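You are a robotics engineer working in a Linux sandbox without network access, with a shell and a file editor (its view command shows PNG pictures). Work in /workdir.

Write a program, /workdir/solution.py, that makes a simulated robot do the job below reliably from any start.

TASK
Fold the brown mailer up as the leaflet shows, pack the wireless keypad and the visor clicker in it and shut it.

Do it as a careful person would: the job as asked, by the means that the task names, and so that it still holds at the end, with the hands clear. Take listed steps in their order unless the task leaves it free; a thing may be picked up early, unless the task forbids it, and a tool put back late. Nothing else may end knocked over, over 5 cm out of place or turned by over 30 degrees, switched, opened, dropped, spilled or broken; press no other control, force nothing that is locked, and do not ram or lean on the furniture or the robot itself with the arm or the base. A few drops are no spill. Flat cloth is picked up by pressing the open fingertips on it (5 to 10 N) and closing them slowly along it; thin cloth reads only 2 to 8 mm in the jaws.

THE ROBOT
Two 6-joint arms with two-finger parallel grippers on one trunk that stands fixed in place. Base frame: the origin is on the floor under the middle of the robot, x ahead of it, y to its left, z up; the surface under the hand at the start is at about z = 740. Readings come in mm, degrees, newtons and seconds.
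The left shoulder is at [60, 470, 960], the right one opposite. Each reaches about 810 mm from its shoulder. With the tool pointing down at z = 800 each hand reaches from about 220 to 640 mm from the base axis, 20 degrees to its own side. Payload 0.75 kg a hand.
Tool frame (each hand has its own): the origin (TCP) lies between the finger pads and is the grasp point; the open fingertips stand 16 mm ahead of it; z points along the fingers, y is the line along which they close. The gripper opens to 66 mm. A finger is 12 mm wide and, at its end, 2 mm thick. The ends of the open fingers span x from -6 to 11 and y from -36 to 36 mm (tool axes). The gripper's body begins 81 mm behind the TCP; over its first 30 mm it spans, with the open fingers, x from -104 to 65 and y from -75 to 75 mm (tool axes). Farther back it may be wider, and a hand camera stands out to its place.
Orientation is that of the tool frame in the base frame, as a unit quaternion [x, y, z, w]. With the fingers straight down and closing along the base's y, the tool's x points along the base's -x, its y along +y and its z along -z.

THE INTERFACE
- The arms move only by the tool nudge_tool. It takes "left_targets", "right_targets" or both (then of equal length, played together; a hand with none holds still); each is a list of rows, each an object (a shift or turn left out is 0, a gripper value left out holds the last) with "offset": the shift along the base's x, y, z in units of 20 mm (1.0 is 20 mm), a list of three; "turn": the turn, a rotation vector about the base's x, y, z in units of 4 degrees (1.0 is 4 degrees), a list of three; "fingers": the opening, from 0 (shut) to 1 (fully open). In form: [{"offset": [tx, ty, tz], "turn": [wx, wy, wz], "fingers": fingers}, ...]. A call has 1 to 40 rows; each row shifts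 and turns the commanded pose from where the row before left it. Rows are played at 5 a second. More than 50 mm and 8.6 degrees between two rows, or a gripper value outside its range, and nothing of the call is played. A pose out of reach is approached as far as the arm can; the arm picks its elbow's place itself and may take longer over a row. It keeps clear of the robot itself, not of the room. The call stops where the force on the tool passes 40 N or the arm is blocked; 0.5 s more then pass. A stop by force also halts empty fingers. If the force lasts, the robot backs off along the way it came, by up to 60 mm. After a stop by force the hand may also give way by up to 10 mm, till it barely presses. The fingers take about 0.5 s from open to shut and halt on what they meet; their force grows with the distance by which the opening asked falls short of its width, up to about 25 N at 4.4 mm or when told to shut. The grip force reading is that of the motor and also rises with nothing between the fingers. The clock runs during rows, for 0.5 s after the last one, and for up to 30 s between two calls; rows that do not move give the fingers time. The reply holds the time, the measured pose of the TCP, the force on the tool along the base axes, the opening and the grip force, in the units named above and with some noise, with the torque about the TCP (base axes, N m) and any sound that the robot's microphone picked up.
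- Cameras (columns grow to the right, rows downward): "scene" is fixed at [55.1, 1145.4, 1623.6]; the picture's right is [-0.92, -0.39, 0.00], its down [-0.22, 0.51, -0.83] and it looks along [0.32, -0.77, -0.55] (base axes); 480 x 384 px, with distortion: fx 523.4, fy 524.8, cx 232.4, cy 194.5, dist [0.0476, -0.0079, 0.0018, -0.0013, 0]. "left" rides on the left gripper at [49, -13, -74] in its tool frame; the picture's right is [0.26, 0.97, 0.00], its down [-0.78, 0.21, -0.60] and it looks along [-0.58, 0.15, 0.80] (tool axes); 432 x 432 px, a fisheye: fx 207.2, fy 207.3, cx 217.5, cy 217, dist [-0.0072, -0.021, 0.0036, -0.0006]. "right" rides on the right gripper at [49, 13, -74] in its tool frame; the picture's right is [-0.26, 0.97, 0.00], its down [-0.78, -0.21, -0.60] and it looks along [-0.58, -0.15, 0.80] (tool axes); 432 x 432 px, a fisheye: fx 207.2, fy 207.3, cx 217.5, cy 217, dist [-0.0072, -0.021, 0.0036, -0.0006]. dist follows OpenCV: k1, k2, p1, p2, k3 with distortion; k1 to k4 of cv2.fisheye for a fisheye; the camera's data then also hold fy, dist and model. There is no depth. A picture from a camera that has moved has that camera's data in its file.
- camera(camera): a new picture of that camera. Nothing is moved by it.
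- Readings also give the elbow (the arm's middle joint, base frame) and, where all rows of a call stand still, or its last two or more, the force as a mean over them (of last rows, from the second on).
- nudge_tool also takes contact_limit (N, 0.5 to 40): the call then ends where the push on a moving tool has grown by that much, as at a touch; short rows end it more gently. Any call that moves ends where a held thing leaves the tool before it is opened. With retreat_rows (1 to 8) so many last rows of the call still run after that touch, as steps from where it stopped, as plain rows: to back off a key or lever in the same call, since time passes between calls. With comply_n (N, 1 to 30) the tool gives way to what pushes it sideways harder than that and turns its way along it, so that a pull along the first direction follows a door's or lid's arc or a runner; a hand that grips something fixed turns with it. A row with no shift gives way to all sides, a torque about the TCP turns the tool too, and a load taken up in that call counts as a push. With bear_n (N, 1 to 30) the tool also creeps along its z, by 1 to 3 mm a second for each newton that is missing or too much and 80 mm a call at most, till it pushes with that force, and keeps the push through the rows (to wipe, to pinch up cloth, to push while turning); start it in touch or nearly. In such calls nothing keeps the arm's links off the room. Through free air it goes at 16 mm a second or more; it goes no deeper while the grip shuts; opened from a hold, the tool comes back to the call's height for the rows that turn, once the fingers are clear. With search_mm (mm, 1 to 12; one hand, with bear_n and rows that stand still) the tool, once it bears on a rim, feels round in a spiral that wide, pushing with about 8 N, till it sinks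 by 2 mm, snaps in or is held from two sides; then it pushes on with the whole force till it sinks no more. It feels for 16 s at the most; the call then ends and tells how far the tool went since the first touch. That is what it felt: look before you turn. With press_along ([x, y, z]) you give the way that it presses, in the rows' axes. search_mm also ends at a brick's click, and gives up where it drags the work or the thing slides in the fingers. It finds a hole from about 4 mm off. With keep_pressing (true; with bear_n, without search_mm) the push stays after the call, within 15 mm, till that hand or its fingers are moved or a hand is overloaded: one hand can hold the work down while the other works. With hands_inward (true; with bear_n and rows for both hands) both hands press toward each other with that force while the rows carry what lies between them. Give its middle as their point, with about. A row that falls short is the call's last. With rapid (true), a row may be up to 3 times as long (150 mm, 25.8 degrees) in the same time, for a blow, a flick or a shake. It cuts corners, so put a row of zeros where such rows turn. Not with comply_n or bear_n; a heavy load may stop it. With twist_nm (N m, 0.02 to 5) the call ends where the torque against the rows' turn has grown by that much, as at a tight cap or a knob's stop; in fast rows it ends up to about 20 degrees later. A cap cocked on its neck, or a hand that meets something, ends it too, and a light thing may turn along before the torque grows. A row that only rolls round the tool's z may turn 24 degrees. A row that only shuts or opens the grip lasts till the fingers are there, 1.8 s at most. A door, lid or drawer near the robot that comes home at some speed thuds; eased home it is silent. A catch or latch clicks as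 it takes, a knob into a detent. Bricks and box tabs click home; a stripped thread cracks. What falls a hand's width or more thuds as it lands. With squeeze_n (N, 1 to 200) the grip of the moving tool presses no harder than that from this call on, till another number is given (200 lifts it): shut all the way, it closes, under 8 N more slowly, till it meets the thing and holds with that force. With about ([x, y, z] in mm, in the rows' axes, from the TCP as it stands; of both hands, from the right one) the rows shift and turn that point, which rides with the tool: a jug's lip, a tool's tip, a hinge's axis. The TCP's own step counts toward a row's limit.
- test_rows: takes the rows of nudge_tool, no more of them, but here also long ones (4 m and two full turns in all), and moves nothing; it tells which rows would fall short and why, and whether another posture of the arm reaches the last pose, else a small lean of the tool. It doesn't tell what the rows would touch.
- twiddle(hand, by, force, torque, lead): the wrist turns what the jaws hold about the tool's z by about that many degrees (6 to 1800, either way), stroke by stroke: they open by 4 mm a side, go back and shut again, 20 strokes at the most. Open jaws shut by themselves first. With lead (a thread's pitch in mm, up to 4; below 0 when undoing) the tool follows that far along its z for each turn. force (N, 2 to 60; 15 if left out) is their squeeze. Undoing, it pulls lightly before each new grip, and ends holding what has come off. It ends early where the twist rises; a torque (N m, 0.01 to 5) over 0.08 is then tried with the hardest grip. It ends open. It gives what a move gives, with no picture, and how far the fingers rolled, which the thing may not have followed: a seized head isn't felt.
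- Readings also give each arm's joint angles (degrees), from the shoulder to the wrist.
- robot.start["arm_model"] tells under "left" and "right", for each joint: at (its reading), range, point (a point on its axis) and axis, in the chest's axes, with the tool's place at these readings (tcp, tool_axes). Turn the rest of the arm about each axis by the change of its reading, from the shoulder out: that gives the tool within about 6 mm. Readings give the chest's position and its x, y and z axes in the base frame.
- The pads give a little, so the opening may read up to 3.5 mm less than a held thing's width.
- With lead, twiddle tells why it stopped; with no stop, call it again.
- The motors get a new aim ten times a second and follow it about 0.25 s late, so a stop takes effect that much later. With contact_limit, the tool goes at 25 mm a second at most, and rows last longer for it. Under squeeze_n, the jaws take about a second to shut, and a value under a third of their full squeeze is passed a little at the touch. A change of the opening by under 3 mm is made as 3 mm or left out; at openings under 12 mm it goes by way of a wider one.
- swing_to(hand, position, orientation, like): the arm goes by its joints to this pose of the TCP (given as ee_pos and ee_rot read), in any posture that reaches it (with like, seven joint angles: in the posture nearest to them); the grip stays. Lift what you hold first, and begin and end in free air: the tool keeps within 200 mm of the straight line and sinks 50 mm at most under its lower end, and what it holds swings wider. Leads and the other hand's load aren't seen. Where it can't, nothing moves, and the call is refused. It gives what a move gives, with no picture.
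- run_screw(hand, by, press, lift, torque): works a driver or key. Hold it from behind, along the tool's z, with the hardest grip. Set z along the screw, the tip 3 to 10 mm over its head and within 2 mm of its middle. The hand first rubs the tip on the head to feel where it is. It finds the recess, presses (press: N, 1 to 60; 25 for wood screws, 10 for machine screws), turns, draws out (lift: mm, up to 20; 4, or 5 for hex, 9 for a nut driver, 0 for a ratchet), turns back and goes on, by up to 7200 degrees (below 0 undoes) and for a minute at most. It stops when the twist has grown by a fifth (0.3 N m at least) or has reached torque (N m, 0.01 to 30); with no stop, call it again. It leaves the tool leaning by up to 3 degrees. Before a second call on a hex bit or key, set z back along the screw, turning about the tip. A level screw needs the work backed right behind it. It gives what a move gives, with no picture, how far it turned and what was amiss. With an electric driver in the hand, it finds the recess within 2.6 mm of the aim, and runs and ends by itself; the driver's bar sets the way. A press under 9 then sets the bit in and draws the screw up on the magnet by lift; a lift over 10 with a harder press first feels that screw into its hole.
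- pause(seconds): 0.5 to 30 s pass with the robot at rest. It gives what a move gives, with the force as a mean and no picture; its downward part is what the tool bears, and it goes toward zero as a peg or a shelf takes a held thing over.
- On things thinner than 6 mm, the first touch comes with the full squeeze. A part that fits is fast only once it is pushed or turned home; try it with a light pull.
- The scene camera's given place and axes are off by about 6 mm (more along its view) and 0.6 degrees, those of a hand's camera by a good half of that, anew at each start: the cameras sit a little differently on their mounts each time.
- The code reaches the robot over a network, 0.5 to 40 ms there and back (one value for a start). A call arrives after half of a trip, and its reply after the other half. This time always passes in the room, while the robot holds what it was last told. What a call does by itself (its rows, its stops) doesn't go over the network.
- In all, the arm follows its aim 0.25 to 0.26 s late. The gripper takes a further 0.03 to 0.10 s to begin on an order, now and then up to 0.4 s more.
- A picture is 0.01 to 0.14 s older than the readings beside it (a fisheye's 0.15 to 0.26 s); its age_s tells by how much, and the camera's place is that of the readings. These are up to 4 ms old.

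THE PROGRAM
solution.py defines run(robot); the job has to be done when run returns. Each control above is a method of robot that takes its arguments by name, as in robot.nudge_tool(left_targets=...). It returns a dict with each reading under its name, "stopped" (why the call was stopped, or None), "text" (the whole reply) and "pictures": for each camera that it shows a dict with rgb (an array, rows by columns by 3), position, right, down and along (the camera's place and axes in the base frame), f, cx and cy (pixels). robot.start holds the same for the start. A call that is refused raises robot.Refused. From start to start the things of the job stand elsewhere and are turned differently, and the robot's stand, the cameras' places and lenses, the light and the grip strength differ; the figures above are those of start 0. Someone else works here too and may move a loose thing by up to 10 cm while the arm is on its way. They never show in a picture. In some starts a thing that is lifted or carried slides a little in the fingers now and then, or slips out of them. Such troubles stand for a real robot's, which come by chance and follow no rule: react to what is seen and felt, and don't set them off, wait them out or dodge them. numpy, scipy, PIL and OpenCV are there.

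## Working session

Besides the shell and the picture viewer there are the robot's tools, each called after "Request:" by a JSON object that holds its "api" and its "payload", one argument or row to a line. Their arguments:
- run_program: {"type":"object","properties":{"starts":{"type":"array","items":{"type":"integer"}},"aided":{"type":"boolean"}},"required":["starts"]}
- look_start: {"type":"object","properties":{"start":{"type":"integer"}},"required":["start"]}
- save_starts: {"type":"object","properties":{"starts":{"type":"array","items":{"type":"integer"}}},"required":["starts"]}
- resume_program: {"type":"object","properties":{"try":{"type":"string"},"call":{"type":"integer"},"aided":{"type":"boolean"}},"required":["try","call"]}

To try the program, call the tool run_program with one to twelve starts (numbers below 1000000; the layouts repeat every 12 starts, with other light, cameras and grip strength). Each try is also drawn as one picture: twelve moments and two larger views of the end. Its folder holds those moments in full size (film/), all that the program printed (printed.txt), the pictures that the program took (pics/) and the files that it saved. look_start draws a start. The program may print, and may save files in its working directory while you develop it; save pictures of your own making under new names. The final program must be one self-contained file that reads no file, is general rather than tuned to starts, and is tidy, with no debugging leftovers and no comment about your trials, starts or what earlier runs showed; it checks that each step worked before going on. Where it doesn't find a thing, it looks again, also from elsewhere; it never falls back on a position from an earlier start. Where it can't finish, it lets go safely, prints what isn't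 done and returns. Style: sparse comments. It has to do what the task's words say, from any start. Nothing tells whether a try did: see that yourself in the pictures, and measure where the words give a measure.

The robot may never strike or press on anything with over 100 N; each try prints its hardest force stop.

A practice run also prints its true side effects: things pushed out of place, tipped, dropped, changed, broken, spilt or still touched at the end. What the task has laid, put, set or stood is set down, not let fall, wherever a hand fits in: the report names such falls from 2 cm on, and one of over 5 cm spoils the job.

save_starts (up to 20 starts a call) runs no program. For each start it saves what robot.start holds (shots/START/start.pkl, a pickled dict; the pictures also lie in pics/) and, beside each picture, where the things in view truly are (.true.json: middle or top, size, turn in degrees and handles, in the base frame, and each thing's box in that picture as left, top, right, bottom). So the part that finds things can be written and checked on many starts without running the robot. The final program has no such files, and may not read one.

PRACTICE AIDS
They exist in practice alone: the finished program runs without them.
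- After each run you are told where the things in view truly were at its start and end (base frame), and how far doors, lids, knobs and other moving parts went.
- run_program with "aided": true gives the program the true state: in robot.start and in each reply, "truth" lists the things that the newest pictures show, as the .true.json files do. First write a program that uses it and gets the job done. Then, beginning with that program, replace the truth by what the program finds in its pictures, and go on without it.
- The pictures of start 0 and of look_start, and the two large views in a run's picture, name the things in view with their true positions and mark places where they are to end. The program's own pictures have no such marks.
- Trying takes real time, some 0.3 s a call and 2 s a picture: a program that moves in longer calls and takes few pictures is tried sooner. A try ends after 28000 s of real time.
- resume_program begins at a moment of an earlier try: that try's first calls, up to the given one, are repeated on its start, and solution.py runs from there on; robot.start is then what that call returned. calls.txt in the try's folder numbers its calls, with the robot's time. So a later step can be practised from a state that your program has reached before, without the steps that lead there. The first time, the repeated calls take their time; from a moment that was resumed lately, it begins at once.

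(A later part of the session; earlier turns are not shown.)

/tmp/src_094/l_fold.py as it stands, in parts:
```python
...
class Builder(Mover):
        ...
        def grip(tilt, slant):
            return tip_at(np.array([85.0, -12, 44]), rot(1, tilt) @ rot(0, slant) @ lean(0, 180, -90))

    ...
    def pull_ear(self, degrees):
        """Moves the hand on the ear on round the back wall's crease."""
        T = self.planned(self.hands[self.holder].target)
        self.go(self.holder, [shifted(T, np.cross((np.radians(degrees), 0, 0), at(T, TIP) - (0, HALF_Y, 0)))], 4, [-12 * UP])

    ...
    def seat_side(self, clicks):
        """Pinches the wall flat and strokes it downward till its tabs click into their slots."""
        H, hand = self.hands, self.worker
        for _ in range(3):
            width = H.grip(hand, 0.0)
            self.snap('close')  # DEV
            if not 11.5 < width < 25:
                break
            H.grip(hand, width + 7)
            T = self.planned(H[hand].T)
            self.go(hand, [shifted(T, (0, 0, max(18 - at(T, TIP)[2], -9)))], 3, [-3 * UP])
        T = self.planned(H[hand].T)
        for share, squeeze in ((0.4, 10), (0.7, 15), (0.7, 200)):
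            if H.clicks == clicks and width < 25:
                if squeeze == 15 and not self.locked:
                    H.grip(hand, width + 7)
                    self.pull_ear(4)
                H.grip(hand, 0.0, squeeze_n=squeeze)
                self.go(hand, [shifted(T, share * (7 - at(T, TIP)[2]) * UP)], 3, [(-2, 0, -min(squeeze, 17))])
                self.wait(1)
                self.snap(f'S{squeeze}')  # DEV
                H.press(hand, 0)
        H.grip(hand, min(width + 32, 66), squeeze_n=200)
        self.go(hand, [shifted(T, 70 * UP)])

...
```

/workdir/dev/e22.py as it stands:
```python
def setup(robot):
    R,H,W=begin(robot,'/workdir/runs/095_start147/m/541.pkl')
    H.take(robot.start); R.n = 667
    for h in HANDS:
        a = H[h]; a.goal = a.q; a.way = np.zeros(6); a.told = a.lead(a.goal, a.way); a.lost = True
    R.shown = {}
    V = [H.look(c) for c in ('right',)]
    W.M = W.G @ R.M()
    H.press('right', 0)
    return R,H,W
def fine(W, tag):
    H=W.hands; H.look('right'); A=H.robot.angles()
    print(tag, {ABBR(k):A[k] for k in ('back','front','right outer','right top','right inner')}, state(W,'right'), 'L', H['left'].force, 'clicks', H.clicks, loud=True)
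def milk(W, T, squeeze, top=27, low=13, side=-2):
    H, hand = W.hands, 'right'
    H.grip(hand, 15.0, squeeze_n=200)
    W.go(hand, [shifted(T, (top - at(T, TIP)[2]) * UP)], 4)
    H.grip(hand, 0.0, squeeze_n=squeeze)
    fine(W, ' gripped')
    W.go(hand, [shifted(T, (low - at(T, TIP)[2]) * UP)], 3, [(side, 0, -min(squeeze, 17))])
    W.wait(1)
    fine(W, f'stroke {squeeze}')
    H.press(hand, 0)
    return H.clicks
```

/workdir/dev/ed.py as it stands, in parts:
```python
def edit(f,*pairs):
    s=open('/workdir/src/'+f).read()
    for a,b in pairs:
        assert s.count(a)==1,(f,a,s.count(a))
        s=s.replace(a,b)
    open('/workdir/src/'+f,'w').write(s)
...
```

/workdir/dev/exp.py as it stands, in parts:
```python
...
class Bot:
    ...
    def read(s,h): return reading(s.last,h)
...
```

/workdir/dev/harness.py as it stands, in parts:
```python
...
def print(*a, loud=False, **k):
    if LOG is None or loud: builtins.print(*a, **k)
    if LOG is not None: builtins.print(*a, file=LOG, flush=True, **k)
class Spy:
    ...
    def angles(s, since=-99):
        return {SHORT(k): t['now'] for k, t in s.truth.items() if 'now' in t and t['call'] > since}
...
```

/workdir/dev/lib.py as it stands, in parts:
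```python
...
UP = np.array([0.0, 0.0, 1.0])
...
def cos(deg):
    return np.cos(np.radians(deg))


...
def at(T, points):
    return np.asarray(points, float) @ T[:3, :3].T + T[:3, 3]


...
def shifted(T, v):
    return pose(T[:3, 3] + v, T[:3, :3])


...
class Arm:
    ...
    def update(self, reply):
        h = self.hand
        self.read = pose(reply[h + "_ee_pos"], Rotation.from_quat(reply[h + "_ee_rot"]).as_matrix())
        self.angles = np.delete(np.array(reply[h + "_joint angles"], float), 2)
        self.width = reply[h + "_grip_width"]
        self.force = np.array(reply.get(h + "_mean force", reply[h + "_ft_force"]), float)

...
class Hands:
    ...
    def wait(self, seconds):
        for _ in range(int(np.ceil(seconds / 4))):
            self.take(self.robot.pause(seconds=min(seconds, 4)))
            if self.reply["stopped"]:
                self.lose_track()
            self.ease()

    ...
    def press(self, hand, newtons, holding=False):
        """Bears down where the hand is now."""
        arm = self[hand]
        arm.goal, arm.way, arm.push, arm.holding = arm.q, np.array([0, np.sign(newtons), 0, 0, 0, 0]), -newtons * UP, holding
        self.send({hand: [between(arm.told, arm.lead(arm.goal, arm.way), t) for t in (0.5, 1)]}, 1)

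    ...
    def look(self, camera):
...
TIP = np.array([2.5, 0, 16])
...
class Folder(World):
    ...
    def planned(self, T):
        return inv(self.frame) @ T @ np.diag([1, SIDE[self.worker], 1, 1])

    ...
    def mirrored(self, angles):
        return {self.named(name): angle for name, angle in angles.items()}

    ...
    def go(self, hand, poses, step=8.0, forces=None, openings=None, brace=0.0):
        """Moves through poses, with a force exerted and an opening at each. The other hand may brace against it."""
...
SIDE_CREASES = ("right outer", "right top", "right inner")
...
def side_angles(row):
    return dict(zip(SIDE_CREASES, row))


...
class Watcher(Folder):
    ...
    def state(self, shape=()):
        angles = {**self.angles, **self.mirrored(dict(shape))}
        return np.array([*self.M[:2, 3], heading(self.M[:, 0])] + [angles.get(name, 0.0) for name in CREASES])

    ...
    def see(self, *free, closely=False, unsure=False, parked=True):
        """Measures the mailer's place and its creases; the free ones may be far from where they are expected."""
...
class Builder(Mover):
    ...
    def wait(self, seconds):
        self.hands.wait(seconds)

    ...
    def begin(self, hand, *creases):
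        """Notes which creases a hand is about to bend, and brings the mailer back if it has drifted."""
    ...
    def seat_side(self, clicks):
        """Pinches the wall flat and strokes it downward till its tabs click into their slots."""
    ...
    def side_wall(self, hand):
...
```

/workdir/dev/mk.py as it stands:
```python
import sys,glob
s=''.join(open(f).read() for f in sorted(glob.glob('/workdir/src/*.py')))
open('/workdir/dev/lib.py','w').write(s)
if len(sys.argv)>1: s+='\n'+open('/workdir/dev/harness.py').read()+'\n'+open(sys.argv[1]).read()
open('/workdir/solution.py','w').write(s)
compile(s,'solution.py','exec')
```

```bash
cd /workdir; grep -H "S15\|S200" runs/08[0-9]_*/log.txt runs/090_*/log.txt | cut -c6-170; cat > /tmp/e.py <<'E'
exec(open('dev/ed.py').read())
edit('l_fold.py',
('''        for share, squeeze in ((0.4, 10), (0.7, 15), (0.7, 200)):
            if H.clicks == clicks and width < 25:
                if squeeze == 15 and not self.locked:
                    H.grip(hand, width + 7)
                    self.pull_ear(4)
                H.grip(hand, 0.0, squeeze_n=squeeze)
                self.go(hand, [shifted(T, share * (7 - at(T, TIP)[2]) * UP)], 3, [(-2, 0, -min(squeeze, 17))])
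''','''        for pull, squeeze in ((0, 10), (-6, 10), (12, 15), (4, 200), (-13, 15)):  # a back wall that leans either way jams it
            if H.clicks == clicks and width < 25:
                if pull:
                    H.grip(hand, width + 6, squeeze_n=200)
                    if not self.locked:
                        self.pull_ear(pull)
                    T = shifted(T, (27 - at(T, TIP)[2]) * UP)
                    self.go(hand, [T], 4)
                H.grip(hand, 0.0, squeeze_n=squeeze)
                self.go(hand, [shifted(T, (0.7 if pull else 0.4) * (7 - at(T, TIP)[2]) * UP)], 3, [(-2, 0, -min(squeeze, 17))])
'''))
E
python3 /tmp/e.py
```

```text
080_start129/log.txt:[860] S15: Linner=101 Ltop=80 | l tip [83.  -5.5 15.8] aim [83.5 -6.5 13.9] F [ 1.4 -0.3 17.7] w 8.9
082_start136/log.txt:[633] S15: box=394,-23,-88 Lbe=82 Rinner=103 Rtop=78 | r tip [ 83.9 -10.2  10.3] aim [83.9 -8.5 10.5] F [ 9.7 -8.4 19.9] w 8.8
082_start136/log.txt:[639] S200: Rinner=102 Rtop=79 | r tip [ 83.7 -10.2  10.1] aim [83.9 -8.5 10.5] F [ 4.8 -3.5 14.5] w 8.8
088_start210/log.txt:[547] S15: Rinner=102 Rtop=78 | r tip [86.9 -6.4 12.9] aim [86.7 -7.  12.7] F [ 9.  -4.5 23. ] w 8.9
088_start210/log.txt:[553] S200: Rinner=101 Rtop=80 | r tip [86.9 -6.5 12.7] aim [86.7 -7.  12.7] F [-1.9  2.7 19. ] w 8.9
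089_start278/log.txt:[582] S15: box=403,-34,-93 Rinner=101 Rtop=79 | r tip [86.1 -7.1 15.5] aim [87.5 -7.6 12.3] F [ 6.  -5.  25.1] w 9.1
089_start278/log.txt:[588] S200: box=403,-34,-94 Rtop=80 | r tip [85.7 -7.  15.3] aim [87.5 -7.6 12.3] F [ 1.8 -2.4 28.9] w 8.8
089_start298/log.txt:[696] S15: box=402,-36,-92 back=83 Rinner=109 Rtop=71 | r tip [89.4 -9.4  9.7] aim [89.9 -9.  11.6] F [ 7.6 -4.7 20.4] w 9.4
089_start298/log.txt:[702] S200:  | r tip [89.  -9.5  9.8] aim [89.9 -9.  11.6] F [-7.1  7.4  8.6] w 8.6
089_start298/log.txt:[783] S15: box=409,-37,-94 Rinner=118 | r tip [87.7 -8.5 12.6] aim [87.8 -9.6 11.5] F [ 6.2 -2.7 19.2] w 9.0
089_start298/log.txt:[789] S200: back=82 | r tip [87.7 -8.4 12.6] aim [87.8 -9.6 11.5] F [ 6.6 -1.7 20.8] w 8.6
089_start298/log.txt:[925] S15: box=409,30,-92 Rinner=64 Rtop=33 | r tip [ 88.  -10.9   6.9] aim [87.5 -9.  11.6] F [ 1.   0.7 -0.1] w 2.9
089_start298/log.txt:[931] S200: box=408,29,-92 | r tip [ 89.5 -12.    7. ] aim [87.5 -9.  11.6] F [-1.   0.8  0.7] w 2.5
```

```bash
cd /workdir; cat dev/e22.py > dev/e24.py; cat >> dev/e24.py <<'E'
def run(robot):
    if robot.start['time'] > 1049 and robot.start['time'] < 1052:
        R,H,W=setup(robot)
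    else:
        R,H,W=begin(robot,'/workdir/runs/089_start298/m/683.pkl')
    c=H.clicks
    W.seat_side(c)
    print('clicks', H.clicks - c, loud=True)
    if H.clicks > c:
        W.angles.update(W.mirrored(side_angles((90, 82, 98)))); W.see(*SIDE_CREASES); W.locked += ('right',)
        W.side_wall('right')
E
python3 dev/mk.py dev/e24.py; sed -n 683p runs/089_start298/calls.txt; ls runs/089_start298/m/683.pkl
```

```text
683 1131.3 s camera
runs/089_start298/m/683.pkl
```

Request:
{"api": "resume_program", "payload": {
  "try": "094_start147",
  "call": 667,
  "aided": true
}}

```text
start 147: the program ran to its end; ended at 1155 s after 84 calls; force stops 0; side effects: none; picture: runs/098_start147/film.png
truly, at the start (base frame, mm): brown mailer middle [339.0, -68.0, 741.0], turned -140.0 degrees; wireless keypad middle [284.0, -339.0, 749.0], turned 80.0 degrees; brown mailer inside top [341.0, -71.0, 743.0], turned -140.0 degrees; visor clicker middle [663.0, 125.0, 748.0], turned -143.0 degrees; brown mailer right lid wing middle [374.0, -265.0, 741.0], turned to 0.0 degrees (shut 90.0, open 0.0); brown mailer right back ear middle [310.0, -205.0, 741.0], turned to 0.0 degrees (shut 90.0, open 0.0); brown mailer back wall middle [395.0, -135.0, 741.0], turned to -0.0 degrees (shut 90.0, open 0.0); brown mailer lid middle [450.0, -200.0, 741.0], turned to -0.0 degrees (shut 90.0, open 0.0); brown mailer right outer wall middle [248.0, -145.0, 741.0], turned to -0.0 degrees (shut 90.0, open 0.0); brown mailer right wall top middle [222.0, -167.0, 741.0], turned to 0.0 degrees (shut 90.0, open 0.0); brown mailer tuck flap middle [502.0, -263.0, 741.0], turned to -0.0 degrees (shut 90.0, open 0.0); brown mailer right inner wall middle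 [196.0, -188.0, 741.0], turned to 0.0 degrees (shut 90.0, open 0.0); brown mailer left lid wing middle [526.0, -137.0, 741.0], turned to 0.0 degrees (shut 90.0, open 0.0); brown mailer left back ear middle [478.0, -63.0, 741.0], turned to 0.0 degrees (shut 90.0, open 0.0); brown mailer right front ear middle [200.0, -73.0, 741.0], turned to -0.0 degrees (shut 90.0, open 0.0); brown mailer front wall middle [283.0, -2.0, 741.0], turned to 0.0 degrees (shut 90.0, open 0.0)
truly, at the end (base frame, mm): brown mailer middle [374.0, 11.0, 742.0], turned -91.0 degrees; wireless keypad middle [284.0, -339.0, 749.0], turned 80.0 degrees; brown mailer inside top [378.0, 11.0, 743.0], turned -91.0 degrees; visor clicker middle [663.0, 125.0, 748.0], turned -143.0 degrees; brown mailer right lid wing middle [426.0, -89.0, 858.0], turned to -0.8 degrees (shut 90.0, open 0.0); brown mailer left lid wing middle [431.0, 110.0, 858.0], turned to 0.1 degrees (shut 90.0, open 0.0); brown mailer right wall top middle [372.0, -74.0, 802.0], turned to 95.0 degrees (shut 90.0, open 0.0); brown mailer left inner wall middle [379.0, 197.0, 742.0], turned to -0.0 degrees (shut 90.0, open 0.0); brown mailer right outer wall middle [372.0, -77.0, 772.0], turned to 89.6 degrees (shut 90.0, open 0.0); brown mailer left wall top middle [378.0, 164.0, 742.0], turned to 0.0 degrees (shut 90.0, open 0.0); brown mailer left front ear middle [343.0, 103.0, 771.0], turned to 77.4 degrees (shut 90.0, open 0.0); brown mailer right inner wall middle [372.0, -70.0, 772.0], turned to 85.2 degrees (shut 90.0, open 0.0); brown mailer tuck flap middle [427.0, 10.0, 939.0], turned to 0.0 degrees (shut 90.0, open 0.0); brown mailer left back ear middle [409.0, 106.0, 770.0], turned to 65.8 degrees (shut 90.0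, open 0.0); brown mailer left outer wall middle [377.0, 130.0, 742.0], turned to 0.2 degrees (shut 90.0, open 0.0); brown mailer lid middle [428.0, 10.0, 857.0], turned to -0.1 degrees (shut 90.0, open 0.0)
truly, parts that move: brown mailer right lid wing turns from 90 (shut) to 0 (open) degrees: 0 at the start, -0.9 to 0 on the way, -0.8 at the end; brown mailer right back ear turns from 90 (shut) to 0 (open) degrees: 0 at the start, 0 to 0 on the way, 0 at the end; brown mailer back wall turns from 90 (shut) to 0 (open) degrees: -0 at the start, -0 to 91.5 on the way, 91.1 at the end; brown mailer lid turns from 90 (shut) to 0 (open) degrees: -0 at the start, -0.1 to -0 on the way, -0.1 at the end; brown mailer right outer wall turns from 90 (shut) to 0 (open) degrees: -0 at the start, -0 to 90.4 on the way, 89.6 at the end; brown mailer right wall top turns from 90 (shut) to 0 (open) degrees: 0 at the start, 0 to 95.1 on the way, 95 at the end; brown mailer tuck flap turns from 90 (shut) to 0 (open) degrees: -0 at the start, -0 to -0 on the way, 0 at the end; brown mailer right inner wall turns from 90 (shut) to 0 (open) degrees: 0 at the start, 0 to 110.9 on the way, 85.2 at the end
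clicks 2
```

Request:
{"api": "resume_program", "payload": {
  "try": "089_start298",
  "call": 683,
  "aided": true
}}

```text
start 298: the program ran to its end; ended at 1188 s after 47 calls; force stops 0; side effects: none; picture: runs/099_start298/film.png
truly, at the start (base frame, mm): brown mailer middle [442.0, -7.0, 741.0], turned -145.0 degrees; wireless keypad middle [355.0, -295.0, 749.0], turned -79.0 degrees; brown mailer inside top [444.0, -11.0, 743.0], turned -145.0 degrees; visor clicker middle [677.0, 215.0, 748.0], turned -93.0 degrees; brown mailer right back ear middle [402.0, -141.0, 741.0], turned to 0.0 degrees (shut 90.0, open 0.0); brown mailer right lid wing middle [461.0, -206.0, 741.0], turned to 0.0 degrees (shut 90.0, open 0.0); brown mailer right inner wall middle [290.0, -115.0, 741.0], turned to 0.0 degrees (shut 90.0, open 0.0); brown mailer right wall top middle [317.0, -96.0, 741.0], turned to 0.0 degrees (shut 90.0, open 0.0); brown mailer right outer wall middle [345.0, -77.0, 741.0], turned to -0.0 degrees (shut 90.0, open 0.0); brown mailer back wall middle [492.0, -78.0, 741.0], turned to -0.0 degrees (shut 90.0, open 0.0); brown mailer lid middle [542.0, -148.0, 741.0], turned to -0.0 degrees (shut 90.0, open 0.0); brown mailer right front ear middle [303.0, -1.0, 741.0], turned to -0.0 degrees (shut 90.0, open 0.0); brown mailer tuck flap middle [589.0, -214.0, 741.0], turned to -0.0 degrees (shut 90.0, open 0.0); brown mailer front wall middle [392.0, 63.0, 741.0], turned to 0.0 degrees (shut 90.0, open 0.0); brown mailer left lid wing middle [623.0, -91.0, 741.0], turned to 0.0 degrees (shut 90.0, open 0.0); brown mailer left back ear middle [581.0, -13.0, 741.0], turned to 0.0 degrees (shut 90.0, open 0.0)
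truly, at the end (base frame, mm): brown mailer middle [402.0, -53.0, 766.0], turned -90.0 degrees; wireless keypad middle [347.0, -308.0, 749.0], turned 61.0 degrees; brown mailer inside top [406.0, -53.0, 767.0], turned -90.0 degrees; visor clicker middle [677.0, 215.0, 748.0], turned -93.0 degrees; brown mailer right wall top middle [409.0, -139.0, 845.0], turned to 44.9 degrees (shut 90.0, open 0.0); brown mailer right inner wall middle [408.0, -110.0, 833.0], turned to 74.4 degrees (shut 90.0, open 0.0); brown mailer left back ear middle [443.0, 44.0, 777.0], turned to 68.7 degrees (shut 90.0, open 0.0); brown mailer right outer wall middle [405.0, -141.0, 812.0], turned to 78.4 degrees (shut 90.0, open 0.0); brown mailer left front ear middle [372.0, 39.0, 786.0], turned to 84.6 degrees (shut 90.0, open 0.0); brown mailer left outer wall middle [403.0, 65.0, 750.0], turned to 7.6 degrees (shut 90.0, open 0.0); brown mailer right back ear middle [440.0, -133.0, 808.0], turned to 87.4 degrees (shut 90.0, open 0.0); brown mailer left lid wing middle [486.0, 63.0, 854.0], turned to 0.0 degrees (shut 90.0, open 0.0); brown mailer left wall top middle [404.0, 99.0, 748.0], turned to 1.0 degrees (shut 90.0, open 0.0); brown mailer front wall middle [347.0, -46.0, 803.0], turned to 85.0 degrees (shut 90.0, open 0.0); brown mailer left inner wall middle [405.0, 132.0, 748.0], turned to 0.8 degrees (shut 90.0, open 0.0); brown mailer right lid wing middle [485.0, -133.0, 888.0], turned to -0.8 degrees (shut 90.0, open 0.0)
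truly, parts that move: brown mailer right back ear turns from 90 (shut) to 0 (open) degrees: 0 at the start, 0 to 140.5 on the way, 87.4 at the end; brown mailer right lid wing turns from 90 (shut) to 0 (open) degrees: 0 at the start, -8 to 0.3 on the way, -0.8 at the end; brown mailer right inner wall turns from 90 (shut) to 0 (open) degrees: 0 at the start, -0.1 to 113.1 on the way, 74.4 at the end; brown mailer right wall top turns from 90 (shut) to 0 (open) degrees: 0 at the start, 0 to 73.7 on the way, 44.9 at the end; brown mailer right outer wall turns from 90 (shut) to 0 (open) degrees: -0 at the start, -0.1 to 90.3 on the way, 78.4 at the end; brown mailer back wall turns from 90 (shut) to 0 (open) degrees: -0 at the start, -0 to 133.8 on the way, 83.5 at the end; brown mailer lid turns from 90 (shut) to 0 (open) degrees: -0 at the start, -3.9 to -0 on the way, -0.1 at the end; brown mailer right front ear turns from 90 (shut) to 0 (open) degrees: -0 at the start, -72.3 to 148.7 on the way, 89.9 at the end
clicks 0
```

```bash
cd /workdir; cut -c1-200 runs/098_start147/log.txt; cut -c1-200 runs/099_start298/log.txt; grep pause runs/099_start298/forces.txt | cut -c1-120; grep -n "hold_upright\|u5\|close:" runs/089_start298/log.txt runs/090_start298/log.txt | cut -c1-200 | head -12; grep -n "pull_ear" runs/099_start298/forces.txt | cut -c1-130
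```

```text
/workdir/runs/098_start147
[672] close: box=376,14,-92 back=91 front=86 Lbe=77 Lfe=81 Rbe=90 Rfe=90 Rinner=111 Rwing=-1 Router=90 Rtop=69 | r tip [86.3 -8.2 11.1] aim [86.4 -8.  10.8] F [-3.4  2.6  0.1] w 8.6
[677] S10: box=375,14,-92 Rinner=110 Rtop=70 | r tip [86.5 -9.3  8.9] aim [86.3 -8.2  9.5] F [-5.3  4.6 12.1] w 9.0
[686] S10: box=375,13,-92 Lbe=71 | r tip [87.6 -9.9 13. ] aim [86.3 -8.2 13. ] F [-3.4  2.2 13. ] w 9.2
[695] S15: box=373,11,-92 Lbe=69 Lfe=78 Louter=1 Rinner=106 Rtop=74 | r tip [ 90.  -11.9   8.5] aim [86.3 -8.2 13. ] F [-2.5  1.8 17.5] w 9.0
[704] S200: box=373,11,-91 Lbe=67 Lfe=77 Rinner=102 Rtop=78 | r tip [89.6 -9.  19.6] aim [86.3 -8.2 13. ] F [ 6.7 -3.8 29.7] w 8.8
  [710] ODD heard: click, click
[713] S15: box=374,13,-91 front=87 Lbe=66 Louter=0 Rinner=101 Rtop=80 | r tip [87.7 -9.4 12.4] aim [86.3 -8.2 13. ] F [ 1.4  0.1 17.8] w 9.0
clicks 2
[722] run: front=88 Rinner=100 | saw Router=91 Rtop=80 Rinner=109 0.62  
[751] side_wall: box=374,11,-91 Rinner=85 Rtop=95 | saw  0.64  
/workdir/runs/099_start298
[686] close: box=403,-36,-92 back=85 front=85 Lbe=64 Lfe=85 Rbe=90 Rfe=90 Rinner=112 Rwing=-1 Router=90 Rtop=68 | r tip [90.  -9.  22.2] aim [85.5 -8.  26.2] F [-6.3  4.2 -1.9] w 8.6
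[691] S10: box=402,-37,-92 Lbe=65 Rinner=110 Rtop=70 | r tip [90.8 -8.6 11.8] aim [90.  -9.  16.1] F [-4.1  2.6 13.5] w 9.4
[700] S10: box=403,-35,-92 back=82 Lbe=66 Louter=1 Rinner=111 Rtop=69 | r tip [88.3 -9.3 11. ] aim [90. -9. 13.] F [-3.8  2.7 18.8] w 9.0
[709] S15: box=400,-37,-92 Lbe=67 Rinner=110 Rtop=70 | r tip [ 90.3 -11.7  10.4] aim [90. -9. 13.] F [-2.4  1.3 21.5] w 9.0
[718] S200: box=404,-39,-93 back=90 Lbe=68 Louter=0 Ltop=1 Rinner=107 Rtop=73 | r tip [92.1 -8.6  9.5] aim [90. -9. 13.] F [-2.7  1.6 26.6] w 9.0
[727] S15: box=405,-34,-92 back=89 | r tip [ 87.4 -11.3  14. ] aim [90. -9. 13.] F [-0.1  1.5 19.4] w 9.4
clicks 0
689 1137 pause  [430.   61.9 809.5] F [ 0.  -0.7 -3. ] 3 w 0.0 | [ 380.7 -112.1  767.9] F [ 2.5  4.2 13.7] 15 w 9.4 <mod
698 1148 pause  [441.8  59.4 820.2] F [-1.8  0.5 -2. ] 3 w 0.0 | [ 380.2 -109.6  767.1] F [ 3.3  3.2 18.5] 19 w 9.0 <mod
707 1160 pause  [425.4  62.5 809.1] F [ 1.8 -2.9 -3.5] 5 w 0.0 | [ 377.7 -111.4  766.5] F [ 1.2  2.5 21.1] 21 w 9.0 <mod
716 1170 pause  [419.6  63.9 799.6] F [ 0.4 -0.4  1.7] 2 w 0.0 | [ 380.8 -113.3  765.5] F [ 1.2  2.2 26.4] 27 w 9.0 <mod
725 1182 pause  [434.5  59.9 815.5] F [ 0.6  0.5 -3.9] 4 w 0.0 | [ 378.1 -108.6  770.1] F [ 1.6  0.3 19.7] 20 w 9.4 <mod
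runs/089_start298/log.txt:72:[656] hold_upright: box=401,-33,-92 back=92 Lbe=79 lid=0 Rbe=88 | saw back=92 Lbe=78 0.68 OFF Rinner=35/6 
runs/089_start298/log.txt:73:[660] hold_upright: box=402,-33,-92 back=89 Lbe=78 Rbe=86 | saw back=91 Lbe=76 0.64 OFF Rinner=36/6 
runs/089_start298/log.txt:74:[664] hold_upright: back=85 Lbe=77 Rbe=83 | saw back=86 Lbe=75 0.66 OFF Rinner=36/6 
runs/089_start298/log.txt:75:[677] u5: box=404,-26,-92 back=89 Lbe=76 Rbe=89 Rfe=89 Rinner=76 Router=87 Rtop=71 | r tip [68.5 -7.9 27.7] aim [72.2 -8.  25. ] F [ 2.6 -1.9  2.6] w 38.2
runs/089_start298/log.txt:77:[683] close: box=403,-36,-92 Lbe=64 Rbe=90 Rfe=90 Rinner=111 Router=90 Rtop=69 | r tip [89.9 -9.  22.3] aim [85.5 -8.  26.2] F [-5.5  3.7 -1.5] w 8.6
runs/089_start298/log.txt:87:[749] hold_upright: TILT 1 box=406,-36,-94 back=92 Lbe=67 Louter=1 Rbe=88 Rfe=88 | saw back=90 Lbe=74 0.56 OFF Rfe=72/88 
runs/089_start298/log.txt:88:[753] hold_upright: box=408,-36,-94 Lbe=63 | saw back=92 Lbe=72 0.56 OFF Rbe=74/88 Rfe=71/88 
runs/089_start298/log.txt:89:[757] hold_upright: box=408,-35,-95 back=90 Lbe=62 Rbe=86 | saw back=90 Lbe=67 0.57 OFF Rbe=73/86 Rfe=70/88 
runs/089_start298/log.txt:90:[766] u5: box=410,-27,-92 back=81 Lbe=66 Louter=0 Rbe=89 Rfe=89 Rinner=105 Router=88 Rtop=43 | r tip [67.8 -6.8 28.3] aim [72.2 -8.  25. ] F [ 1.2 -0.8  2.6] w 37.4
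runs/089_start298/log.txt:91:[770] close: box=409,-37,-93 Rbe=90 Rfe=90 Rinner=121 Router=90 Rtop=58 | r tip [87.8 -9.6 22. ] aim [85.5 -8.  26.2] F [-8.   4.2 -0.2] w 8.6
runs/089_start298/log.txt:102:[833] hold_upright: box=414,-59,-93 back=91 Lbe=62 Rbe=87 | saw back=92 Lbe=69 0.66 OFF Rbe=73/87 Rfe=67/88 
runs/089_start298/log.txt:103:[837] hold_upright: box=414,-58,-93 back=87 Lbe=59 Rbe=84 | saw back=89 Lbe=65 0.63 OFF Rfe=67/88 
7:694 1141 nudge l [440.1  60.3 818. ] F [-2.5  2.2 -0.6] 3 w 0.0 | [ 380.8 -112.2  768.3] F [-1.7 -1.4 -0.2] 2 w 14.8 pull_ear>go
14:703 1152 nudge l [426.9  62.8 808.8] F [ 5.4 -3.6 -2.8] 7 w 0.0 | [ 378.5 -108.   767.5] F [-0.3 -0.9  0.3] 1 w 13.0 pull_ear>g
21:712 1164 nudge l [421.5  62.5 804.3] F [0.  0.6 5.3] 5 w 0.0 | [ 377.7 -111.9  766.7] F [ 2.6  3.2 -0.8] 4 w 14.4 pull_ear>go>r
28:721 1175 nudge l [432.   60.8 812.2] F [-1.8  1.5 -3.5] 4 w 0.0 | [ 381.1 -113.   766. ] F [0.4 0.6 1.1] 1 w 14.8 pull_ear>go>r
```

```bash
cd /workdir; cat >> dev/e22.py <<'E'
def either(robot):
    if 1049 < robot.start['time'] < 1052: return setup(robot)
    return begin(robot,'/workdir/runs/089_start298/m/683.pkl')
def tabx(W):
    A=W.hands.robot.angles(); a=np.cumsum([A['right outer'],A['right top'],A['right inner']])
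    return round(88.5+np.dot((60.8,7,61.7),cos(a)),2)
def fine(W, tag):
    H=W.hands; H.look('right'); A=H.robot.angles()
    print(tag, [A[k] for k in ('back','front','right outer','right top','right inner')], 'tab', tabx(W), state(W,'right'), 'clicks', H.clicks, loud=True)
def sweep(W, T, squeeze, wide=17.0, top=31, low=12, push=6, step=2):
    H, hand = W.hands, 'right'
    H.grip(hand, wide, squeeze_n=squeeze)
    W.go(hand, [shifted(T, (top - at(T, TIP)[2]) * UP)], 4)
    fine(W, ' open')
    H[hand].opening = 0.0
    W.go(hand, [shifted(T, (low - at(T, TIP)[2]) * UP)], step, [(-2, 0, -push)])
    W.wait(1)
    fine(W, f'sweep {squeeze}')
    H.press(hand, 0)
    return H.clicks
E
cat dev/e22.py > dev/e23.py; cat >> dev/e23.py <<'E'
def run(robot):
    R,H,W=either(robot); c=H.clicks
    T = W.planned(H['right'].T)
    fine(W,'start')
    for sq in (7.5, 9, 7, 8.5, 6.5):
        if sweep(W, T, sq) > c: break
E
python3 dev/mk.py dev/e23.py
```

```text
(no output)
```

Request:
{"api": "resume_program", "payload": {
  "try": "089_start298",
  "call": 683,
  "aided": true
}}

```text
start 298: the program ran to its end; ended at 1177 s after 36 calls; force stops 0; side effects: wj mailer right side is still touched; wj mailer right inner is still touched; picture: runs/100_start298/film.png
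truly, at the start (base frame, mm): brown mailer middle [442.0, -7.0, 741.0], turned -145.0 degrees; wireless keypad middle [355.0, -295.0, 749.0], turned -79.0 degrees; brown mailer inside top [444.0, -11.0, 743.0], turned -145.0 degrees; visor clicker middle [677.0, 215.0, 748.0], turned -93.0 degrees; brown mailer right back ear middle [402.0, -141.0, 741.0], turned to 0.0 degrees (shut 90.0, open 0.0); brown mailer right lid wing middle [461.0, -206.0, 741.0], turned to 0.0 degrees (shut 90.0, open 0.0); brown mailer right inner wall middle [290.0, -115.0, 741.0], turned to 0.0 degrees (shut 90.0, open 0.0); brown mailer right wall top middle [317.0, -96.0, 741.0], turned to 0.0 degrees (shut 90.0, open 0.0); brown mailer right outer wall middle [345.0, -77.0, 741.0], turned to -0.0 degrees (shut 90.0, open 0.0); brown mailer back wall middle [492.0, -78.0, 741.0], turned to -0.0 degrees (shut 90.0, open 0.0); brown mailer lid middle [542.0, -148.0, 741.0], turned to -0.0 degrees (shut 90.0, open 0.0); brown mailer right front ear middle [303.0, -1.0, 741.0], turned to -0.0 degrees (shut 90.0, open 0.0); brown mailer tuck flap middle [589.0, -214.0, 741.0], turned to -0.0 degrees (shut 90.0, open 0.0); brown mailer front wall middle [392.0, 63.0, 741.0], turned to 0.0 degrees (shut 90.0, open 0.0); brown mailer left lid wing middle [623.0, -91.0, 741.0], turned to 0.0 degrees (shut 90.0, open 0.0); brown mailer left back ear middle [581.0, -13.0, 741.0], turned to 0.0 degrees (shut 90.0, open 0.0)
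truly, at the end (base frame, mm): brown mailer middle [403.0, -41.0, 741.0], turned -92.0 degrees; wireless keypad middle [347.0, -308.0, 749.0], turned 61.0 degrees; brown mailer inside top [407.0, -41.0, 743.0], turned -92.0 degrees; visor clicker middle [677.0, 215.0, 748.0], turned -93.0 degrees; brown mailer right outer wall middle [399.0, -129.0, 772.0], turned to 90.4 degrees (shut 90.0, open 0.0); brown mailer right inner wall middle [400.0, -122.0, 775.0], turned to 111.6 degrees (shut 90.0, open 0.0); brown mailer left back ear middle [444.0, 52.0, 773.0], turned to 68.6 degrees (shut 90.0, open 0.0); brown mailer right wall top middle [400.0, -125.0, 804.0], turned to 68.4 degrees (shut 90.0, open 0.0); brown mailer right back ear middle [435.0, -127.0, 774.0], turned to 89.9 degrees (shut 90.0, open 0.0); brown mailer left front ear middle [372.0, 48.0, 773.0], turned to 84.5 degrees (shut 90.0, open 0.0); brown mailer left outer wall middle [408.0, 78.0, 742.0], turned to 0.9 degrees (shut 90.0, open 0.0); brown mailer left lid wing middle [479.0, 56.0, 857.0], turned to 0.0 degrees (shut 90.0, open 0.0); brown mailer left wall top middle [409.0, 112.0, 743.0], turned to 0.8 degrees (shut 90.0, open 0.0); brown mailer front wall middle [344.0, -38.0, 772.0], turned to 84.9 degrees (shut 90.0, open 0.0); brown mailer left inner wall middle [410.0, 145.0, 744.0], turned to 0.6 degrees (shut 90.0, open 0.0); brown mailer back wall middle [463.0, -43.0, 772.0], turned to 82.4 degrees (shut 90.0, open 0.0)
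truly, parts that move: brown mailer right back ear turns from 90 (shut) to 0 (open) degrees: 0 at the start, 0 to 90 on the way, 89.9 at the end; brown mailer right lid wing turns from 90 (shut) to 0 (open) degrees: 0 at the start, 0 to 0 on the way, 0 at the end; brown mailer right inner wall turns from 90 (shut) to 0 (open) degrees: 0 at the start, 0 to 112.8 on the way, 111.6 at the end; brown mailer right wall top turns from 90 (shut) to 0 (open) degrees: 0 at the start, 0 to 70.6 on the way, 68.4 at the end; brown mailer right outer wall turns from 90 (shut) to 0 (open) degrees: -0 at the start, -0 to 90.4 on the way, 90.4 at the end; brown mailer back wall turns from 90 (shut) to 0 (open) degrees: -0 at the start, -0 to 85 on the way, 82.4 at the end; brown mailer lid turns from 90 (shut) to 0 (open) degrees: -0 at the start, -0 to -0 on the way, -0 at the end; brown mailer right front ear turns from 90 (shut) to 0 (open) degrees: -0 at the start, -0 to -0 on the way, -0 at the end
start [84.7, 84.9, 90.3, 68.6, 111.4] tab 81.97 r tip [89.9 -9.  22.3] aim [85.5 -8.  26.2] F [-5.5  3.7 -1.5] w 8.6 clicks 0
 open [84.7, 84.9, 89.3, 66.4, 104.2] tab 72.04 r tip [92.8 -9.9 26.9] aim [89.9 -9.  31. ] F [-7.2  4.3 -4.6] w 17.3 clicks 0
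sweep 7.5 [85.0, 84.9, 90.4, 70.3, 109.8] tab 82.01 r tip [92.6 -7.6 14.2] aim [89.9 -9.  12. ] F [ 3.6 -1.5 16.3] w 9.4 clicks 0
 open [84.2, 84.9, 89.5, 64.1, 107.5] tab 73.21 r tip [ 86.7 -12.   31.2] aim [89.9 -9.  31. ] F [ 1.1 -0.1 -4. ] w 15.5 clicks 0
sweep 9 [82.3, 84.9, 90.3, 68.4, 111.6] tab 81.98 r tip [ 85.5 -10.9  12.8] aim [89.9 -9.  12. ] F [-2.1  3.2 13.5] w 9.4 clicks 0
 open [82.3, 84.9, 89.6, 65.4, 107.6] tab 74.63 r tip [89.  -9.3 29.7] aim [89.9 -9.  31. ] F [-0.1 -0.2 -5.1] w 15.8 clicks 0
sweep 7 [82.3, 84.9, 90.3, 67.4, 112.5] tab 81.92 r tip [ 92.9 -10.3   8.9] aim [89.9 -9.  12. ] F [-0.4  1.  10.7] w 9.7 clicks 0
 open [82.2, 84.9, 89.5, 65.2, 107.2] tab 74.01 r tip [ 88.1 -12.3  29.2] aim [89.9 -9.  31. ] F [-0.2  0.8 -4.8] w 16.9 clicks 0
sweep 8.5 [82.3, 84.9, 90.3, 67.9, 112.1] tab 82.01 r tip [ 90.4 -15.1   8.1] aim [89.9 -9.  12. ] F [ 2.8 -1.3 12.7] w 9.4 clicks 0
 open [82.3, 84.9, 89.5, 65.2, 106.9] tab 73.69 r tip [91.4 -9.  28.8] aim [89.9 -9.  31. ] F [ 0.2 -0.7 -5.2] w 17.3 clicks 0
sweep 6.5 [82.3, 84.9, 90.4, 68.2, 111.7] tab 81.88 r tip [ 94.3 -10.6   9.2] aim [89.9 -9.  12. ] F [ 1.6 -2.2 18.4] w 9.4 clicks 0
```

Request:
{"api": "resume_program", "payload": {
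  "try": "094_start147",
  "call": 667,
  "aided": true
}}

```text
start 147: the program ran to its end; ended at 1097 s after 38 calls; force stops 0; side effects: wj mailer right side is still touched; wj mailer right inner is still touched; wj mailer left back ear is still touched; picture: runs/101_start147/film.png
truly, at the start (base frame, mm): brown mailer middle [339.0, -68.0, 741.0], turned -140.0 degrees; wireless keypad middle [284.0, -339.0, 749.0], turned 80.0 degrees; brown mailer inside top [341.0, -71.0, 743.0], turned -140.0 degrees; visor clicker middle [663.0, 125.0, 748.0], turned -143.0 degrees; brown mailer right lid wing middle [374.0, -265.0, 741.0], turned to 0.0 degrees (shut 90.0, open 0.0); brown mailer right back ear middle [310.0, -205.0, 741.0], turned to 0.0 degrees (shut 90.0, open 0.0); brown mailer back wall middle [395.0, -135.0, 741.0], turned to -0.0 degrees (shut 90.0, open 0.0); brown mailer lid middle [450.0, -200.0, 741.0], turned to -0.0 degrees (shut 90.0, open 0.0); brown mailer right outer wall middle [248.0, -145.0, 741.0], turned to -0.0 degrees (shut 90.0, open 0.0); brown mailer right wall top middle [222.0, -167.0, 741.0], turned to 0.0 degrees (shut 90.0, open 0.0); brown mailer tuck flap middle [502.0, -263.0, 741.0], turned to -0.0 degrees (shut 90.0, open 0.0); brown mailer right inner wall middle [196.0, -188.0, 741.0], turned to 0.0 degrees (shut 90.0, open 0.0); brown mailer left lid wing middle [526.0, -137.0, 741.0], turned to 0.0 degrees (shut 90.0, open 0.0); brown mailer left back ear middle [478.0, -63.0, 741.0], turned to 0.0 degrees (shut 90.0, open 0.0); brown mailer right front ear middle [200.0, -73.0, 741.0], turned to -0.0 degrees (shut 90.0, open 0.0); brown mailer front wall middle [283.0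, -2.0, 741.0], turned to 0.0 degrees (shut 90.0, open 0.0)
truly, at the end (base frame, mm): brown mailer middle [374.0, 10.0, 742.0], turned -92.0 degrees; wireless keypad middle [284.0, -339.0, 749.0], turned 80.0 degrees; brown mailer inside top [378.0, 10.0, 743.0], turned -92.0 degrees; visor clicker middle [663.0, 125.0, 748.0], turned -143.0 degrees; brown mailer right outer wall middle [371.0, -78.0, 772.0], turned to 90.0 degrees (shut 90.0, open 0.0); brown mailer right inner wall middle [371.0, -71.0, 775.0], turned to 110.6 degrees (shut 90.0, open 0.0); brown mailer left back ear middle [410.0, 103.0, 770.0], turned to 70.0 degrees (shut 90.0, open 0.0); brown mailer left front ear middle [344.0, 100.0, 772.0], turned to 81.4 degrees (shut 90.0, open 0.0); brown mailer right wall top middle [371.0, -74.0, 804.0], turned to 69.4 degrees (shut 90.0, open 0.0); brown mailer left outer wall middle [379.0, 129.0, 742.0], turned to 0.7 degrees (shut 90.0, open 0.0); brown mailer left wall top middle [380.0, 163.0, 742.0], turned to 0.0 degrees (shut 90.0, open 0.0); brown mailer left lid wing middle [431.0, 108.0, 858.0], turned to 0.1 degrees (shut 90.0, open 0.0); brown mailer front wall middle [315.0, 13.0, 772.0], turned to 86.1 degrees (shut 90.0, open 0.0); brown mailer left inner wall middle [381.0, 196.0, 743.0], turned to -0.0 degrees (shut 90.0, open 0.0); brown mailer back wall middle [430.0, 8.0, 772.0], turned to 91.4 degrees (shut 90.0, open 0.0); brown mailer right lid wing middle [424.0, -91.0, 858.0], turned to -0.8 degrees (shut 90.0, open 0.0)
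truly, parts that move: brown mailer right lid wing turns from 90 (shut) to 0 (open) degrees: 0 at the start, -0.9 to 0 on the way, -0.8 at the end; brown mailer right back ear turns from 90 (shut) to 0 (open) degrees: 0 at the start, 0 to 0 on the way, 0 at the end; brown mailer back wall turns from 90 (shut) to 0 (open) degrees: -0 at the start, -0 to 91.4 on the way, 91.4 at the end; brown mailer lid turns from 90 (shut) to 0 (open) degrees: -0 at the start, -0 to -0 on the way, -0 at the end; brown mailer right outer wall turns from 90 (shut) to 0 (open) degrees: -0 at the start, -0 to 90 on the way, 90 at the end; brown mailer right wall top turns from 90 (shut) to 0 (open) degrees: 0 at the start, 0 to 69.9 on the way, 69.4 at the end; brown mailer tuck flap turns from 90 (shut) to 0 (open) degrees: -0 at the start, -0 to -0 on the way, -0 at the end; brown mailer right inner wall turns from 90 (shut) to 0 (open) degrees: 0 at the start, 0 to 110.6 on the way, 110.6 at the end
start [91.4, 86.2, 90.0, 69.5, 110.6] tab 82.05 r tip [86.3 -8.1 10.9] aim [86.4 -8.  10.8] F [-3.   2.  -0.5] w 8.6 clicks 2
 open [91.4, 86.2, 89.7, 69.6, 106.8] tab 78.07 r tip [ 87.8 -11.   31.7] aim [86.3 -8.1 31. ] F [-6.7  3.7 -4.4] w 16.7 clicks 2
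sweep 7.5 [91.4, 86.2, 90.0, 69.5, 110.5] tab 81.94 r tip [ 89.2 -10.6  10.6] aim [86.3 -8.1 12. ] F [ 3.9 -0.8  7.6] w 9.0 clicks 2
 open [91.4, 86.2, 89.6, 69.9, 105.8] tab 77.31 r tip [ 90.1 -11.6  30.1] aim [86.3 -8.1 31. ] F [ 1.2 -1.1 -4.6] w 16.9 clicks 2
sweep 9 [91.4, 86.2, 90.0, 69.5, 110.6] tab 82.05 r tip [90.3 -9.2 10.3] aim [86.3 -8.1 12. ] F [ 2.3 -0.3  8.9] w 9.2 clicks 2
 open [91.4, 86.2, 89.7, 69.7, 106.3] tab 77.64 r tip [ 88.5 -11.6  31.1] aim [86.3 -8.1 31. ] F [-2.8  1.6 -3.5] w 17.4 clicks 2
sweep 7 [91.4, 86.2, 89.9, 69.5, 108.6] tab 79.9 r tip [89.1 -9.6 11.6] aim [86.3 -8.1 12. ] F [0.4 2.2 8.8] w 11.2 clicks 2
 open [91.4, 86.2, 89.7, 69.6, 107.0] tab 78.29 r tip [ 89.1 -10.8  30.6] aim [86.3 -8.1 31. ] F [ 0.8 -0.4 -4.1] w 16.7 clicks 2
sweep 8.5 [91.4, 86.1, 90.0, 69.6, 110.5] tab 82.05 r tip [88.6 -9.2 10.9] aim [86.3 -8.1 12. ] F [-0.2  1.   9.4] w 9.0 clicks 2
 open [91.4, 86.1, 89.7, 69.6, 106.5] tab 77.75 r tip [ 88.5 -11.3  30.5] aim [86.3 -8.1 31. ] F [-0.7 -0.  -4.2] w 16.9 clicks 2
sweep 6.5 [91.4, 86.1, 89.9, 69.5, 108.8] tab 80.12 r tip [89.  -9.1  8.4] aim [86.3 -8.1 12. ] F [ 3.5 -0.4  6.8] w 11.4 clicks 2
```

```bash
cd /workdir && grep -n "def seat_side" -A70 src/l_fold.py
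```

```text
271:    def seat_side(self, clicks):
272-        """Pinches the wall flat and strokes it downward till its tabs click into their slots."""
273-        H, hand = self.hands, self.worker
274-        for _ in range(3):
275-            width = H.grip(hand, 0.0)
276-            self.snap('close')  # DEV
277-            if not 11.5 < width < 25:
278-                break
279-            H.grip(hand, width + 7)
280-            T = self.planned(H[hand].T)
281-            self.go(hand, [shifted(T, (0, 0, max(18 - at(T, TIP)[2], -9)))], 3, [-3 * UP])
282-        T = self.planned(H[hand].T)
283-        for pull, squeeze in ((0, 10), (-6, 10), (12, 15), (4, 200), (-13, 15)):  # a back wall that leans either way jams it
284-            if H.clicks == clicks and width < 25:
285-                if pull:
286-                    H.grip(hand, width + 6, squeeze_n=200)
287-                    if not self.locked:
288-                        self.pull_ear(pull)
289-                    T = shifted(T, (27 - at(T, TIP)[2]) * UP)
290-                    self.go(hand, [T], 4)
291-                H.grip(hand, 0.0, squeeze_n=squeeze)
292-                self.go(hand, [shifted(T, (0.7 if pull else 0.4) * (7 - at(T, TIP)[2]) * UP)], 3, [(-2, 0, -min(squeeze, 17))])
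293-                self.wait(1)
294-                self.snap(f'S{squeeze}')  # DEV
295-                H.press(hand, 0)
296-        H.grip(hand, min(width + 32, 66), squeeze_n=200)
297-        self.go(hand, [shifted(T, 70 * UP)])
298-
299-    def pinch_side(self):
300-        """Takes a side wall that is rolled in already between the fingers."""
301-        T = tip_at(np.array([HALF_X - 4, -8, 30]), rot(0, 12) @ lean(0, 180, -90))
302-        if not self.locked:
303-            self.pull_ear(5)
304-        self.reach(self.worker, shifted(T, (-8, 0, 45)), 15 * UP, 66.0)
305-        self.go(self.worker, [shifted(T, (-8, 0, 0))])
306-        self.go(self.worker, [T], 2, None, [20.0])
307-
308-    def side_wall(self, hand):
309-        H = self.hands
310-        if self.angles[hand + " outer"] < 33:  # an ear that stands out jams the wall, and holding the mailer by one turns it out
311-            if self.strokes[hand + " outer"]:
312-                self.ears(hand, EARS)
313-            elif self.locked:
314-                self.ears(hand, ["right back ear"])
315-        self.begin(hand, *SIDE_CREASES, "back")
316-        if hand not in self.locked:
317-            for _ in range(2):
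318-                if self.side[0] < 33:
319-                    self.hold_middle()
320-                    self.raise_side()
321-            if self.side[0] < 33:
322-                raise Trouble(f"the {hand} side wall does not stay up")
323-            if hand + " top" not in self.done:
324-                if self.locked:
325-                    self.park(self.holder)
326-                self.hold_wall() if self.locked else self.hold_middle()
327-                self.curl_side()
328-            self.hold_wall() if self.locked else self.hold_upright()
329-            clicks = self.clicks.setdefault(hand, H.clicks)
330-            self.roll_side() if sum(self.side) < 225 else self.pinch_side()
331-            self.seat_side(clicks)
332-            if H.clicks > clicks:
333-                self.angles.update(self.mirrored(side_angles((90, 82, 98))))
334-            self.see(*SIDE_CREASES, closely=H.clicks == clicks, unsure=H.clicks == clicks)
335-            if H.clicks == clicks or self.side[0] < 66:
336-                raise Trouble(f"the {hand} side wall does not lock")
337-            self.locked += (hand,)
338-        self.bear(hand, tip_at(np.array([76.0, 0, 67]), lean(45, 180, 90)), 15, (10, 0, 15))
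339-        H.press(hand, 27)
340-        self.wait(1)
341-        self.angles.update(self.mirrored({**side_angles((90, 93, 87)), **dict.fromkeys(EARS, 90.0), "back": 88.5, "front": 88.5}))
```

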